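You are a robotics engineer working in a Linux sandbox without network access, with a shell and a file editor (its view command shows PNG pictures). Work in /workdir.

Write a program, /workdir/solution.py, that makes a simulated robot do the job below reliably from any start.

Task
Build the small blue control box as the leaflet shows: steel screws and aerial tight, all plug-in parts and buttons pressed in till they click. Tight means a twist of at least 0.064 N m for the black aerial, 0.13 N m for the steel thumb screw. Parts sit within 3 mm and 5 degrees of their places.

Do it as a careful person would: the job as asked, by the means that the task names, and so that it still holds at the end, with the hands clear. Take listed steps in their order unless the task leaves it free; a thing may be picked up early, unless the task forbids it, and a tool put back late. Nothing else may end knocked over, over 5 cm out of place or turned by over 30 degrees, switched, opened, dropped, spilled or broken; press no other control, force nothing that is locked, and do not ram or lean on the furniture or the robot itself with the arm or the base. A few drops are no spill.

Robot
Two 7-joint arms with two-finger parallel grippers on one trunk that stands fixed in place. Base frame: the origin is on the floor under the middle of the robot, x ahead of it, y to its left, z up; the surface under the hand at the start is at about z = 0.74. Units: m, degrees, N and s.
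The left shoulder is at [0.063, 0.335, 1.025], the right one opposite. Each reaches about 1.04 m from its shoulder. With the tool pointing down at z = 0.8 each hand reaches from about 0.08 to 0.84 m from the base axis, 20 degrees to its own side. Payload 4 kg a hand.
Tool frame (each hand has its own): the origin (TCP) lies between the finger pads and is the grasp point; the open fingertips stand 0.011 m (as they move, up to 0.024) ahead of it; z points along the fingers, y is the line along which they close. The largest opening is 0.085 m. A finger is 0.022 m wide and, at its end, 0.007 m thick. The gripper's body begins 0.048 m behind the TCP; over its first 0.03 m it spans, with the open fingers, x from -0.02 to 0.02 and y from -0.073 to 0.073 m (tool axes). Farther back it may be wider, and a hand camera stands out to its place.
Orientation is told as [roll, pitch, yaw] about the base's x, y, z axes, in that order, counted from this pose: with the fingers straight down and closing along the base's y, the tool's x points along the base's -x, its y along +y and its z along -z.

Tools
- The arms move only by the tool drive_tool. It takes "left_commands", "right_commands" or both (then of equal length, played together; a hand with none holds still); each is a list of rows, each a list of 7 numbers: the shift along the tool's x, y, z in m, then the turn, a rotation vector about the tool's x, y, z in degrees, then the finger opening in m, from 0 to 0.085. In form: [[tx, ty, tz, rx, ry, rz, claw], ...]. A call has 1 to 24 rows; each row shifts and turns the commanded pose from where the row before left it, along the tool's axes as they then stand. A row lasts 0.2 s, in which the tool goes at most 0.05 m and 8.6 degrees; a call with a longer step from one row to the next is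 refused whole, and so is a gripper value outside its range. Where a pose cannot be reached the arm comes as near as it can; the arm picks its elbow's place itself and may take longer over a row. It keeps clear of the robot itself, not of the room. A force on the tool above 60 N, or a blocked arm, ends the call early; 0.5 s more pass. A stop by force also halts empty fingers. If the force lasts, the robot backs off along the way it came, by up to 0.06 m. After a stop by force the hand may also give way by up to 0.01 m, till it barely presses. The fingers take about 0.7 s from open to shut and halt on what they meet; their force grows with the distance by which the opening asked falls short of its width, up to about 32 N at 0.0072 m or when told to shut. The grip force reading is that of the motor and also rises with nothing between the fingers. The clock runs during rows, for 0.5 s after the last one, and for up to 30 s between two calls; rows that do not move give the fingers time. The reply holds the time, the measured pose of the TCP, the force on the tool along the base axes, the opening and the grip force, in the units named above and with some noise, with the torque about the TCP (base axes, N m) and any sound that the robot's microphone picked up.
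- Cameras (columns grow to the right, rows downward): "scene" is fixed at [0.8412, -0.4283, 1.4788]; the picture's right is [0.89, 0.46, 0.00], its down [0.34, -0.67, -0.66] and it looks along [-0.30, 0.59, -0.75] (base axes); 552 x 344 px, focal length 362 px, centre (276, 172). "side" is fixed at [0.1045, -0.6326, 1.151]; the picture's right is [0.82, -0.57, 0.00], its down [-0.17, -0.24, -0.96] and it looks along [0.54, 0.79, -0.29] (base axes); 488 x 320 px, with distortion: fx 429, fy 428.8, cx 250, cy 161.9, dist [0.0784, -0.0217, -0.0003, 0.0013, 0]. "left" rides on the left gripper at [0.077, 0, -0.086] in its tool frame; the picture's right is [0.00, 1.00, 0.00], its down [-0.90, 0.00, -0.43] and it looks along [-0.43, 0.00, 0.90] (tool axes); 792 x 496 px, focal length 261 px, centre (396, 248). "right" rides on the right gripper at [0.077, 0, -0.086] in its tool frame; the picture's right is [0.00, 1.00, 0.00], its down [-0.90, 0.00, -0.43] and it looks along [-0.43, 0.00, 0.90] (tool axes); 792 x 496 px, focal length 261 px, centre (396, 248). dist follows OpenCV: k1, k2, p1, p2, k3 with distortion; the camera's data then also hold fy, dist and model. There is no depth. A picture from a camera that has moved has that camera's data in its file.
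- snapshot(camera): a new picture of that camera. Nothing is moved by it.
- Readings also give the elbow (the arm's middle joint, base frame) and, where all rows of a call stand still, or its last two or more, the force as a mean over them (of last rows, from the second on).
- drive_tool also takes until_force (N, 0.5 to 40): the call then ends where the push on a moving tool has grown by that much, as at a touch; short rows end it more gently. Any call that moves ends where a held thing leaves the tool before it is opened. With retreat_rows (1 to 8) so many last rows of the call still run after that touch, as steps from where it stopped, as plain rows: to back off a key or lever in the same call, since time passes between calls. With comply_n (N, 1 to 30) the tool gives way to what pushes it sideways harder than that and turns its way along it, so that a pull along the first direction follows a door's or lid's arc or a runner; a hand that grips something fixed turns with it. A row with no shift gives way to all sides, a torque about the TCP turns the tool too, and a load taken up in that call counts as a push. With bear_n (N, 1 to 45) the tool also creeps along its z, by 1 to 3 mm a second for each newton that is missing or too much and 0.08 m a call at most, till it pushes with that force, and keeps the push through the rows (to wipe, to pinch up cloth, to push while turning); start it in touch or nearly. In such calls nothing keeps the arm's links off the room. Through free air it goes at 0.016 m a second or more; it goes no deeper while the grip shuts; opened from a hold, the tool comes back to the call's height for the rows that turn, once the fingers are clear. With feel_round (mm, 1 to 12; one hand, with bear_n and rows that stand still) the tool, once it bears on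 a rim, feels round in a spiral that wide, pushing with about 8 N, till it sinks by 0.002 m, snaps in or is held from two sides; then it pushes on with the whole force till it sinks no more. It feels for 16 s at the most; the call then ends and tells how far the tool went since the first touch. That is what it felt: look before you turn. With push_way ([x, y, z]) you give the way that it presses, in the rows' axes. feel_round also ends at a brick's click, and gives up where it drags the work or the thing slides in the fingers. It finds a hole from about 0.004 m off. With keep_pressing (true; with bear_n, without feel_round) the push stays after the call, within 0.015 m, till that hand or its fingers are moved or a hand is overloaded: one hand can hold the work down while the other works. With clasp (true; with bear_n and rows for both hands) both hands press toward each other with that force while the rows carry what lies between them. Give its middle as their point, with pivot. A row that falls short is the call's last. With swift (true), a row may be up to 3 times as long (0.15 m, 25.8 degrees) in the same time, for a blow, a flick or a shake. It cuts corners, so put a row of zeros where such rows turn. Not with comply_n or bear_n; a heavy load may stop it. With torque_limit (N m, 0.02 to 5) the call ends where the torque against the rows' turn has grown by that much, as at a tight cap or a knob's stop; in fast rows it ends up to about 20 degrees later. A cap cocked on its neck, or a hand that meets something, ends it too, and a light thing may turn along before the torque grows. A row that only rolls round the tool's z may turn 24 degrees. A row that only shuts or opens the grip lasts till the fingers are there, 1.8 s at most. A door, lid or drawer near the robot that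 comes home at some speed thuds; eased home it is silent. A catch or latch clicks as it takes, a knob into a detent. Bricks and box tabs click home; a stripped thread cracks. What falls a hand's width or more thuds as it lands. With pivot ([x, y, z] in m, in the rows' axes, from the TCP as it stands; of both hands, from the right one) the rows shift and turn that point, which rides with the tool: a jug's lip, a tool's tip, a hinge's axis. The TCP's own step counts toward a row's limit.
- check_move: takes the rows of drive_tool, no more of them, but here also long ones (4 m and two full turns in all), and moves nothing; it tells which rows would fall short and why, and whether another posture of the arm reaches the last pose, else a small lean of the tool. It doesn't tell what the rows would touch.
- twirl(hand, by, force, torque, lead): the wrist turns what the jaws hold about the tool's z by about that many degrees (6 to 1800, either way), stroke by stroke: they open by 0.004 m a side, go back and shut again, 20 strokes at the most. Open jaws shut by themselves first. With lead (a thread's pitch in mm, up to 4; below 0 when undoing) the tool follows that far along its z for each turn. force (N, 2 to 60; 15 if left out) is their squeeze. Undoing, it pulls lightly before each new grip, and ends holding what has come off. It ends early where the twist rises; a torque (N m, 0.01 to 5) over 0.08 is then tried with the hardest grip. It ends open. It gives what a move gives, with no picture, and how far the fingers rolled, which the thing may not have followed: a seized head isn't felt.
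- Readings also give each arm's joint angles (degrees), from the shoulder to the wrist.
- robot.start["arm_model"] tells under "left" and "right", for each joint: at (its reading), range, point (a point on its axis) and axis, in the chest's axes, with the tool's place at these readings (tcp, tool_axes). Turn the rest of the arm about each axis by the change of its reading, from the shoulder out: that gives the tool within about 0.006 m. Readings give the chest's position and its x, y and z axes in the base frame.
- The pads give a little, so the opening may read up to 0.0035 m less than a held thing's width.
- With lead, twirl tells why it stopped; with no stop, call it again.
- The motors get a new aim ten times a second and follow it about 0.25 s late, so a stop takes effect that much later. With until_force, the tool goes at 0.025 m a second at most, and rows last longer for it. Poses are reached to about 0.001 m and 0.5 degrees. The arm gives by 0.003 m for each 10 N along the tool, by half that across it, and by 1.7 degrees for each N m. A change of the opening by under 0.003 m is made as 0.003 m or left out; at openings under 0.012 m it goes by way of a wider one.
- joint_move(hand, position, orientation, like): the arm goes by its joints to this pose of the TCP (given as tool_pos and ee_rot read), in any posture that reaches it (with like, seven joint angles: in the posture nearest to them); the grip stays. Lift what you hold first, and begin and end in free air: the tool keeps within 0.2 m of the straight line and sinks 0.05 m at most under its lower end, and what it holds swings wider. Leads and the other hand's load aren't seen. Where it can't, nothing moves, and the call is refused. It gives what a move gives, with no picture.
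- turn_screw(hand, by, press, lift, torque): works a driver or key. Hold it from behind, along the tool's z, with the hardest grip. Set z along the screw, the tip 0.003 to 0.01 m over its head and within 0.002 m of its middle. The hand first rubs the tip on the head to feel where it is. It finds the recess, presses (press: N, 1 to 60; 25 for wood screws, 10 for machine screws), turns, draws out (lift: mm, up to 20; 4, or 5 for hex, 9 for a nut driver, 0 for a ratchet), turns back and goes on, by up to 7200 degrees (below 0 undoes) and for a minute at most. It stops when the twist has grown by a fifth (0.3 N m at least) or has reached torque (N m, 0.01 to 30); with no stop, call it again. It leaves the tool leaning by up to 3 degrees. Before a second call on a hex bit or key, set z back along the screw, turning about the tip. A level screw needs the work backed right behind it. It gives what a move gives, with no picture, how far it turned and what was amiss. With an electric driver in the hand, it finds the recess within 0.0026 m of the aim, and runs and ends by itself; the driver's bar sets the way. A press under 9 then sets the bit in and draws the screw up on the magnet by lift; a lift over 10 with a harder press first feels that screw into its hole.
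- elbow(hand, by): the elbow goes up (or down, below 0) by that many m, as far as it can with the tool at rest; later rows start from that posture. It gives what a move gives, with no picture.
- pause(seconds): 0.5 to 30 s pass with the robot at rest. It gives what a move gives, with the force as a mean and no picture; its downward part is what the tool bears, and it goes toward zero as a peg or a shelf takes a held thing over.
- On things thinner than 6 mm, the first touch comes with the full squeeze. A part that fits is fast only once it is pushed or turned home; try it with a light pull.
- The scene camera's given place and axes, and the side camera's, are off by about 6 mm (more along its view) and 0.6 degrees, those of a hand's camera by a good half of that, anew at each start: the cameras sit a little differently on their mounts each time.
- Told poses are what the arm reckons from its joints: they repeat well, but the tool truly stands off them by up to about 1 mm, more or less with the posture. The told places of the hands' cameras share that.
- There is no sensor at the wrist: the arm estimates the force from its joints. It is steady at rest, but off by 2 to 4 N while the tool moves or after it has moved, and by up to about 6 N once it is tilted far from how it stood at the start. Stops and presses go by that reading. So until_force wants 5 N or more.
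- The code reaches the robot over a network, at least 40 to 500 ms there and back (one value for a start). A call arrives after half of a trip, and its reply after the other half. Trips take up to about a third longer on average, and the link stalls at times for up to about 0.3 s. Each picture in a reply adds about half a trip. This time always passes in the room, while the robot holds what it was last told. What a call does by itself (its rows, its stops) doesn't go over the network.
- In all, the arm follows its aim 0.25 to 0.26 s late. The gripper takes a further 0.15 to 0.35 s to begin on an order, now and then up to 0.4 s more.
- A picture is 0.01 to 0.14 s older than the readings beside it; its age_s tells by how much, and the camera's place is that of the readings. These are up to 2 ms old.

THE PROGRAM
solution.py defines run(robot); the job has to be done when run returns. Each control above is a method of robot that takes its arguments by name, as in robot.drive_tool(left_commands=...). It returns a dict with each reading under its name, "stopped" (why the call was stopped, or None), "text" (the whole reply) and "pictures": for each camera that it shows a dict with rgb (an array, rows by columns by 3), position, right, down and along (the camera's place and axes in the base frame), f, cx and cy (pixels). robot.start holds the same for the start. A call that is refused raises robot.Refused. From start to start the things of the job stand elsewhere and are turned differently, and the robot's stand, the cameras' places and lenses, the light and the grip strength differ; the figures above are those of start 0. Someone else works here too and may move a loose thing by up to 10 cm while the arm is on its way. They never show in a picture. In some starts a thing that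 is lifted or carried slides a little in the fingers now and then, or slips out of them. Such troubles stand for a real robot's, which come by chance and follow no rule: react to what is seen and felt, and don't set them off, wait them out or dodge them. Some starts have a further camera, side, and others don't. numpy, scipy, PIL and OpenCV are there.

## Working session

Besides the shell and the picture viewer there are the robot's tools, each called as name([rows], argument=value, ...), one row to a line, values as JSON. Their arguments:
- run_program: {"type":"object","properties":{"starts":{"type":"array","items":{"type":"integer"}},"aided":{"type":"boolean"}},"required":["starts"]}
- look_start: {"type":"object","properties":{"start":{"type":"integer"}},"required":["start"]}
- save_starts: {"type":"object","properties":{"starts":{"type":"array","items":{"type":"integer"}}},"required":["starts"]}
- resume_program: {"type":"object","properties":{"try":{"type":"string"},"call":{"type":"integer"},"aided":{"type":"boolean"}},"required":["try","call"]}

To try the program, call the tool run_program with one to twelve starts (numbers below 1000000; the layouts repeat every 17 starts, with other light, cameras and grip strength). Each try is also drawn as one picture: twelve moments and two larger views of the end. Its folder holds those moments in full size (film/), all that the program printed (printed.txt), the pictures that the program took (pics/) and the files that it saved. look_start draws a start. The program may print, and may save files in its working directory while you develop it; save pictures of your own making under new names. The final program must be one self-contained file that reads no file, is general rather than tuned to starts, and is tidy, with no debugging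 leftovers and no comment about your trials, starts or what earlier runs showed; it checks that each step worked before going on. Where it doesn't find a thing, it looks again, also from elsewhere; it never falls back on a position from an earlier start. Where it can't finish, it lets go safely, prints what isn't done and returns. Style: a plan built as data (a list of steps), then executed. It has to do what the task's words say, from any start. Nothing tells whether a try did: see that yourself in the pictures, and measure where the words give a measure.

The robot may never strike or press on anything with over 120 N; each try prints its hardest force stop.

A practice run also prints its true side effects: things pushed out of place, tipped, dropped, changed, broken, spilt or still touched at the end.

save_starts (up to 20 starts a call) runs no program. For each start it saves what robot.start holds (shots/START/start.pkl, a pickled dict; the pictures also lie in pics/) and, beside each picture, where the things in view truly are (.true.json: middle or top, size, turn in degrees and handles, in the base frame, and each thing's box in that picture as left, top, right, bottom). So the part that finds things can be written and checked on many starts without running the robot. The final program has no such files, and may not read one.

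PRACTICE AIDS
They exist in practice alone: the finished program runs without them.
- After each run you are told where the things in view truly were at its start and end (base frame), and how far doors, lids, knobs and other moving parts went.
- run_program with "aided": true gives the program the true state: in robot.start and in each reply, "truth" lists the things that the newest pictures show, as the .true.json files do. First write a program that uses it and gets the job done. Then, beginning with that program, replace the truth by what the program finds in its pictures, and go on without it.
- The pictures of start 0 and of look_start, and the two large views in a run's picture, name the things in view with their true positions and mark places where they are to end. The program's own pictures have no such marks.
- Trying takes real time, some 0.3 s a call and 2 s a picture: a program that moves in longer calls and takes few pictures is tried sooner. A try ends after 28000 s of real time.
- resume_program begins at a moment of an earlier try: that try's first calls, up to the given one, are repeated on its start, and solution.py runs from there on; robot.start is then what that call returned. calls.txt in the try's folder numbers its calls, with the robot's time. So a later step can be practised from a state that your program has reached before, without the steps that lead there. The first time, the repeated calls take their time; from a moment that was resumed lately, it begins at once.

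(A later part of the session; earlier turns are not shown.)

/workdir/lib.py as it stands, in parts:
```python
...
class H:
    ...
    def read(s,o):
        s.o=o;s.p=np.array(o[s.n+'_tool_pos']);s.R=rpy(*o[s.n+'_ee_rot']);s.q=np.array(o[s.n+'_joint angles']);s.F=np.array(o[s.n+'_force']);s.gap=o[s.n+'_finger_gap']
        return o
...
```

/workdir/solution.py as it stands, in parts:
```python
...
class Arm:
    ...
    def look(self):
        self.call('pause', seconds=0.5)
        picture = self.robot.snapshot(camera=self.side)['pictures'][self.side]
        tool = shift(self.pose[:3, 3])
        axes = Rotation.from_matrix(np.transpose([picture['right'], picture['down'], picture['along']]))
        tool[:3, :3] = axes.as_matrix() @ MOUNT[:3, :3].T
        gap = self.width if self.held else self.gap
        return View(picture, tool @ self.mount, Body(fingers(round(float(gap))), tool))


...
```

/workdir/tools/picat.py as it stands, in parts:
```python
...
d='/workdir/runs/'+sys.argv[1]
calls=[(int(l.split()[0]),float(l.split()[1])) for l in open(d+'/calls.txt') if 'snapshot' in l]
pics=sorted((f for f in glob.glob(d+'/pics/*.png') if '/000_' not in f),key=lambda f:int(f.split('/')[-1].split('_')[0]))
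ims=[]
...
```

View /workdir/view/cards.png

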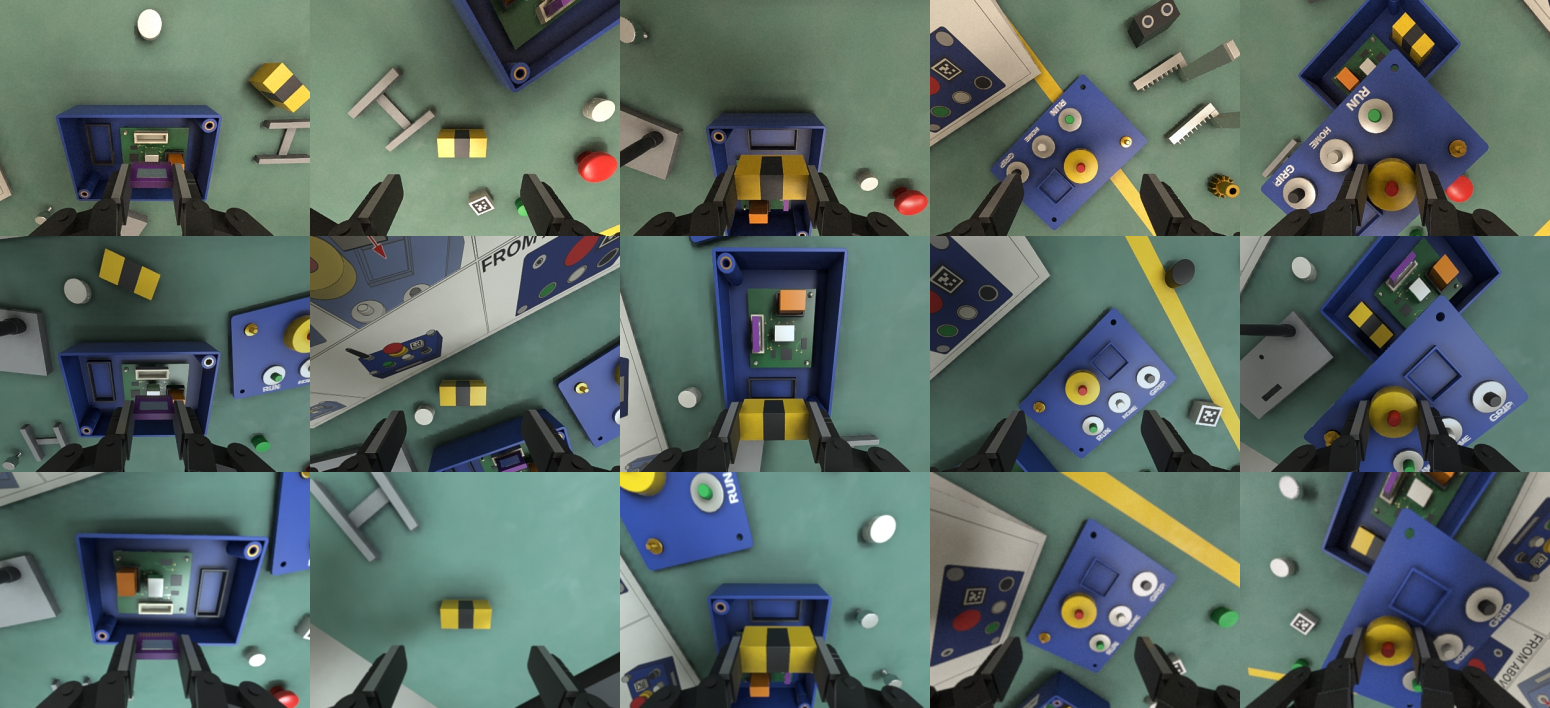

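run_program(starts=[162,163,164,165,166])

```text
start 162: the program ran to its end; ended at 1655 s after 646 calls; force stops 0; side effects: none; picture: runs/050_start162/film.png
truly, at the start (base frame, m): blue control box middle [0.567, 0.075, 0.762], turned -174.0 degrees; circuit board middle [0.729, 0.008, 0.75], turned 14.0 degrees; blue box lid middle [0.675, -0.161, 0.756], turned -101.0 degrees; orange relay middle [0.464, 0.181, 0.753], turned -16.0 degrees; radio card middle [0.692, 0.243, 0.759], turned -87.0 degrees; battery pack middle [0.607, 0.341, 0.754], turned 3.0 degrees; steel thumb screw middle [0.683, 0.096, 0.752], turned 27.0 degrees; steel thumb screw middle [0.642, 0.191, 0.752], turned -90.0 degrees; marker tile middle [0.417, 0.053, 0.747], turned 134.0 degrees; green run button middle [0.731, 0.108, 0.747], turned -128.0 degrees; white home button middle [0.488, -0.096, 0.747], turned -161.0 degrees; black grip button middle [0.506, -0.169, 0.747], turned 37.0 degrees; red stop mushroom middle [0.562, -0.149, 0.754], turned -5.0 degrees; black aerial middle [0.739, 0.163, 0.791], turned -87.0 degrees; board rest middle [0.53, 0.225, 0.746], turned -90.0 degrees; brass pinion middle [0.525, -0.345, 0.75], turned -90.0 degrees
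truly, at the end (base frame, m): blue control box middle [0.564, 0.08, 0.762], turned -176.0 degrees; circuit board middle [0.548, 0.083, 0.762], turned -176.0 degrees; blue box lid middle [0.564, 0.08, 0.794], turned -176.0 degrees; orange relay middle [0.523, 0.09, 0.77], turned 4.0 degrees; radio card middle [0.554, 0.059, 0.769], turned -176.0 degrees; battery pack middle [0.616, 0.078, 0.76], turned 3.0 degrees; steel thumb screw middle [0.63, 0.129, 0.79], turned 4.0 degrees; steel thumb screw middle [0.498, 0.032, 0.79], turned -131.0 degrees; marker tile middle [0.529, 0.061, 0.796], turned -176.0 degrees; green run button middle [0.595, 0.11, 0.8], turned -124.0 degrees; white home button middle [0.551, 0.107, 0.8], turned -142.0 degrees; black grip button middle [0.507, 0.104, 0.8], turned 71.0 degrees; red stop mushroom middle [0.57, 0.062, 0.816], turned 14.0 degrees; black aerial middle [0.627, 0.048, 0.829], turned -93.0 degrees; marker plate middle [0.495, -0.502, 0.774], turned -90.0 degrees; gripper motor middle [0.525, -0.42, 0.764], turned -82.0 degrees
lid: the fingers did not close on the lid

start 163: the program ran to its end; ended at 1467 s after 595 calls; force stops 0; side effects: none; picture: runs/050_start163/film.png
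truly, at the start (base frame, m): blue control box middle [0.579, 0.074, 0.762], turned -177.0 degrees; circuit board middle [0.408, 0.246, 0.761], turned 159.0 degrees; blue box lid middle [0.614, -0.228, 0.756], turned -159.0 degrees; orange relay middle [0.425, 0.336, 0.753], turned 122.0 degrees; radio card middle [0.703, 0.291, 0.759], turned -117.0 degrees; battery pack middle [0.712, 0.095, 0.754], turned 6.0 degrees; steel thumb screw middle [0.554, 0.219, 0.752], turned 99.0 degrees; steel thumb screw middle [0.676, 0.38, 0.752], turned -88.0 degrees; marker tile middle [0.356, -0.051, 0.747], turned -25.0 degrees; green run button middle [0.337, -0.098, 0.747], turned -80.0 degrees; white home button middle [0.455, 0.063, 0.747], turned -62.0 degrees; black grip button middle [0.452, 0.115, 0.747], turned -62.0 degrees; red stop mushroom middle [0.626, -0.099, 0.754], turned 53.0 degrees; black aerial middle [0.702, 0.198, 0.791], turned -117.0 degrees; board rest middle [0.441, 0.217, 0.746], turned -76.0 degrees; small parts holder middle [0.708, 0.257, 0.751], turned -117.0 degrees
truly, at the end (base frame, m): blue control box middle [0.576, 0.08, 0.762], turned 180.0 degrees; circuit board middle [0.56, 0.084, 0.762], turned 180.0 degrees; blue box lid middle [0.576, 0.08, 0.794], turned 180.0 degrees; orange relay middle [0.535, 0.093, 0.77], turned 180.0 degrees; battery pack middle [0.628, 0.074, 0.76], turned 0.0 degrees; steel thumb screw middle [0.507, 0.037, 0.79], turned 101.0 degrees; steel thumb screw middle [0.645, 0.124, 0.79], turned -141.0 degrees; marker tile middle [0.539, 0.064, 0.796], turned 180.0 degrees; green run button middle [0.608, 0.108, 0.8], turned -51.0 degrees; white home button middle [0.564, 0.108, 0.8], turned -77.0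 degrees; black grip button middle [0.52, 0.108, 0.8], turned -62.0 degrees; red stop mushroom middle [0.58, 0.062, 0.816], turned 68.0 degrees; black aerial middle [0.636, 0.044, 0.829], turned -132.0 degrees; board rest middle [0.441, 0.217, 0.746], turned -76.0 degrees; marker plate middle [0.495, -0.502, 0.774], turned -90.0 degrees; gripper motor middle [0.525, -0.42, 0.764], turned -82.0 degrees

start 164: the program ran to its end; ended at 1488 s after 627 calls; force stops 0; side effects: none; picture: runs/050_start164/film.png
truly, at the start (base frame, m): blue control box middle [0.571, 0.07, 0.762], turned 40.0 degrees; circuit board middle [0.547, 0.23, 0.762], turned -82.0 degrees; blue box lid middle [0.66, -0.162, 0.756], turned -74.0 degrees; orange relay middle [0.358, 0.101, 0.753], turned -134.0 degrees; radio card middle [0.705, 0.268, 0.759], turned -89.0 degrees; battery pack middle [0.866, 0.296, 0.754], turned -95.0 degrees; steel thumb screw middle [0.581, 0.347, 0.752], turned 88.0 degrees; steel thumb screw middle [0.703, 0.079, 0.752], turned 53.0 degrees; marker tile middle [0.472, -0.103, 0.747], turned 81.0 degrees; green run button middle [0.416, -0.118, 0.747], turned -59.0 degrees; white home button middle [0.429, 0.065, 0.747], turned 171.0 degrees; black grip button middle [0.716, -0.009, 0.747], turned 142.0 degrees; red stop mushroom middle [0.382, 0.033, 0.754], turned 88.0 degrees; black aerial middle [0.748, 0.186, 0.791], turned -89.0 degrees; board rest middle [0.547, 0.23, 0.746], turned -82.0 degrees; small parts holder middle [0.725, 0.24, 0.751], turned -89.0 degrees
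truly, at the end (base frame, m): blue control box middle [0.565, 0.08, 0.762], turned 39.0 degrees; circuit board middle [0.58, 0.087, 0.762], turned 40.0 degrees; blue box lid middle [0.564, 0.079, 0.794], turned 39.0 degrees; orange relay middle [0.604, 0.096, 0.77], turned -140.0 degrees; radio card middle [0.561, 0.103, 0.769], turned -141.0 degrees; battery pack middle [0.521, 0.051, 0.76], turned -141.0 degrees; steel thumb screw middle [0.539, 0.002, 0.79], turned 24.0 degrees; steel thumb screw middle [0.59, 0.157, 0.79], turned -44.0 degrees; marker tile middle [0.583, 0.115, 0.796], turned 39.0 degrees; green run button middle [0.557, 0.038, 0.8], turned -50.0 degrees; white home button middle [0.592, 0.065, 0.8], turned 179.0 degrees; black grip button middle [0.626, 0.093, 0.8], turned 152.0 degrees; red stop mushroom middle [0.55, 0.091, 0.816], turned 112.0 degrees; black aerial middle [0.495, 0.069, 0.829], turned -103.0 degrees; marker plate middle [0.495, -0.502, 0.774], turned -90.0 degrees; gripper motor middle [0.525, -0.42, 0.764], turned -82.0 degrees

start 165: the program ran to its end; ended at 1739 s after 685 calls; force stops 0; side effects: none; picture: runs/050_start165/film.png
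truly, at the start (base frame, m): blue control box middle [0.636, 0.088, 0.762], turned 168.0 degrees; circuit board middle [0.546, 0.349, 0.761], turned 82.0 degrees; blue box lid middle [0.711, -0.064, 0.756], turned 173.0 degrees; orange relay middle [0.433, 0.379, 0.753], turned -124.0 degrees; radio card middle [0.757, 0.293, 0.759], turned -97.0 degrees; battery pack middle [0.692, 0.351, 0.754], turned 11.0 degrees; steel thumb screw middle [0.745, 0.48, 0.752], turned 65.0 degrees; steel thumb screw middle [0.633, 0.427, 0.752], turned 149.0 degrees; marker tile middle [0.529, -0.066, 0.747], turned 151.0 degrees; green run button middle [0.5, 0.01, 0.747], turned 114.0 degrees; white home button middle [0.719, -0.167, 0.747], turned 99.0 degrees; black grip button middle [0.571, -0.114, 0.747], turned 74.0 degrees; red stop mushroom middle [0.585, 0.203, 0.754], turned -172.0 degrees; black aerial middle [0.788, 0.205, 0.791], turned -97.0 degrees; board rest middle [0.585, 0.331, 0.746], turned -91.0 degrees; brass pinion middle [0.575, -0.245, 0.75], turned -90.0 degrees
truly, at the end (base frame, m): blue control box middle [0.627, 0.1, 0.762], turned 165.0 degrees; circuit board middle [0.612, 0.108, 0.762], turned 165.0 degrees; blue box lid middle [0.627, 0.1, 0.794], turned 165.0 degrees; orange relay middle [0.59, 0.122, 0.77], turned 165.0 degrees; radio card middle [0.61, 0.083, 0.769], turned 165.0 degrees; battery pack middle [0.675, 0.081, 0.76], turned -15.0 degrees; steel thumb screw middle [0.549, 0.076, 0.79], turned -16.0 degrees; steel thumb screw middle [0.705, 0.124, 0.79], turned 87.0 degrees; marker tile middle [0.587, 0.095, 0.796], turned 164.0 degrees; green run button middle [0.665, 0.119, 0.8], turned 129.0 degrees; white home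 button middle [0.623, 0.13, 0.8], turned 129.0 degrees; black grip button middle [0.58, 0.142, 0.8], turned 103.0 degrees; red stop mushroom middle [0.626, 0.082, 0.816], turned -172.0 degrees; black aerial middle [0.675, 0.05, 0.829], turned -109.0 degrees; gripper motor middle [0.575, -0.32, 0.764], turned -82.0 degrees; brass pinion middle [0.575, -0.245, 0.75], turned -90.0 degrees
board: the board slipped out of the fingers

start 166: the program ran to its end; ended at 1455 s after 621 calls; force stops 0; side effects: none; picture: runs/050_start166/film.png
truly, at the start (base frame, m): blue control box middle [0.635, 0.056, 0.762], turned 172.0 degrees; circuit board middle [0.591, 0.283, 0.758], turned -166.0 degrees; blue box lid middle [0.643, -0.121, 0.756], turned -45.0 degrees; orange relay middle [0.405, 0.178, 0.753], turned -94.0 degrees; radio card middle [0.68, 0.283, 0.759], turned -90.0 degrees; battery pack middle [0.504, 0.088, 0.754], turned 142.0 degrees; steel thumb screw middle [0.757, 0.321, 0.752], turned 162.0 degrees; steel thumb screw middle [0.786, 0.263, 0.752], turned 136.0 degrees; marker tile middle [0.51, -0.114, 0.747], turned 131.0 degrees; green run button middle [0.561, -0.268, 0.747], turned 147.0 degrees; white home button middle [0.465, -0.04, 0.747], turned 127.0 degrees; black grip button middle [0.514, -0.223, 0.747], turned -80.0 degrees; red stop mushroom middle [0.404, 0.079, 0.754], turned -118.0 degrees; black aerial middle [0.722, 0.2, 0.791], turned -90.0 degrees; board rest middle [0.533, 0.286, 0.746], turned -104.0 degrees; small parts holder middle [0.7, 0.255, 0.751], turned -90.0 degrees
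truly, at the end (base frame, m): blue control box middle [0.625, 0.069, 0.762], turned 27.0 degrees; circuit board middle [0.641, 0.072, 0.762], turned 27.0 degrees; blue box lid middle [0.625, 0.069, 0.794], turned 27.0 degrees; orange relay middle [0.667, 0.077, 0.77], turned -153.0 degrees; battery pack middle [0.576, 0.051, 0.76], turned -153.0 degrees; steel thumb screw middle [0.583, -0.001, 0.79], turned 102.0 degrees; steel thumb screw middle [0.667, 0.14, 0.79], turned 120.0 degrees; marker tile middle [0.651, 0.1, 0.796], turned 26.0 degrees; green run button middle [0.609, 0.03, 0.8], turned 174.0 degrees; white home button middle [0.648, 0.05, 0.8], turned 139.0 degrees; black grip button middle [0.687, 0.07, 0.8], turned -54.0 degrees; red stop mushroom middle [0.613, 0.084, 0.816], turned -107.0 degrees; black aerial middle [0.555, 0.075, 0.829], turned -103.0 degrees; marker plate middle [0.495, -0.502, 0.774], turned -90.0 degrees; gripper motor middle [0.525, -0.42, 0.764], turned -82.0 degrees; brass pinion middle [0.525, -0.345, 0.75], turned -90.0 degrees
```

```bash
cd /workdir; python3 - <<'EOF'
s=open('/tmp/chk.py').read()
a=s.index('D={');b=s.index('S=[')
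D='''D={
162:"564 80 -176,548 83 -176,564 80 -176,523 90 4,554 59 -176,616 78 3,630 129,498 32,529 61 -176,595 110,551 107,507 104,570 62,627 48",
163:"576 80 180,560 84 180,576 80 180,535 93 180,,628 74 0,507 37,645 124,539 64 180,608 108,564 108,520 108,580 62,636 44",
164:"565 80 39,580 87 40,564 79 39,604 96 -140,561 103 -141,521 51 -141,539 2,590 157,583 115 39,557 38,592 65,626 93,550 91,495 69",
165:"627 100 165,612 108 165,627 100 165,590 122 165,610 83 165,675 81 -15,549 76,705 124,587 95 164,665 119,623 130,580 142,626 82,675 50",
166:"625 69 27,641 72 27,625 69 27,667 77 -153,,576 51 -153,583 -1,667 140,651 100 26,609 30,648 50,687 70,613 84,555 75"}
'''
exec(s[:a]+D+s[b:])
import cv2,glob,numpy as np
ims=[]
for s in (163,166):
    d=f'/workdir/runs/050_start{s}'
    calls=open(d+'/calls.txt').read().splitlines()
    pics=sorted((f for f in glob.glob(d+'/pics/*.png') if '/000_' not in f),key=lambda f:int(f.split('/')[-1].split('_')[0]))
    snaps=[k for k,c in enumerate(calls) if 'snapshot' in c]
    tw=[k for k,c in enumerate(calls) if 'twirl' in c][0]
    before=[j for j,k in enumerate(snaps) if k<tw]
    ims.append([cv2.resize(cv2.imread(pics[j])[0:400,150:650],None,fx=.62,fy=.62,interpolation=cv2.INTER_AREA) for j in [before[-13],before[-12],before[-11],before[-8],-1]])
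cv2.imwrite('/workdir/view/cards2.png',np.vstack([np.hstack(r) for r in ims]))
EOF
cmp solution.py /tmp/final_v2.py && cmp solution.py runs/050_start166/solution.py && echo same; cat runs/049_*/printed.txt runs/050_*/printed.txt | sed 's/^[^:]*: //' | sed -E 's/.*(slipped out|did not close|is not where|has shifted).*/\1/' | sort | uniq -c
```

```text
162 max mm 1.7 max deg 1 14
163 max mm 1.0 max deg 0 13
164 max mm 1.7 max deg 1 14
165 max mm 1.0 max deg 1 14
166 max mm 1.2 max deg 1 13
same
      3 did not close
      1 has shifted
      2 is not where
      5 slipped out
```

View /workdir/view/cards2.png

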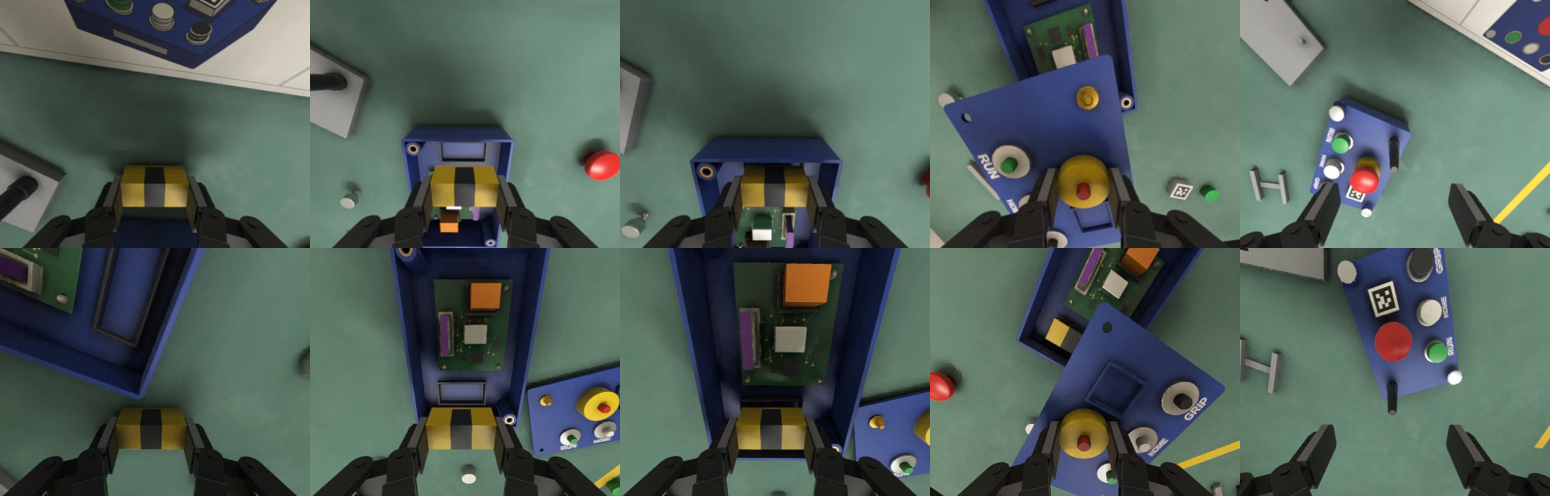

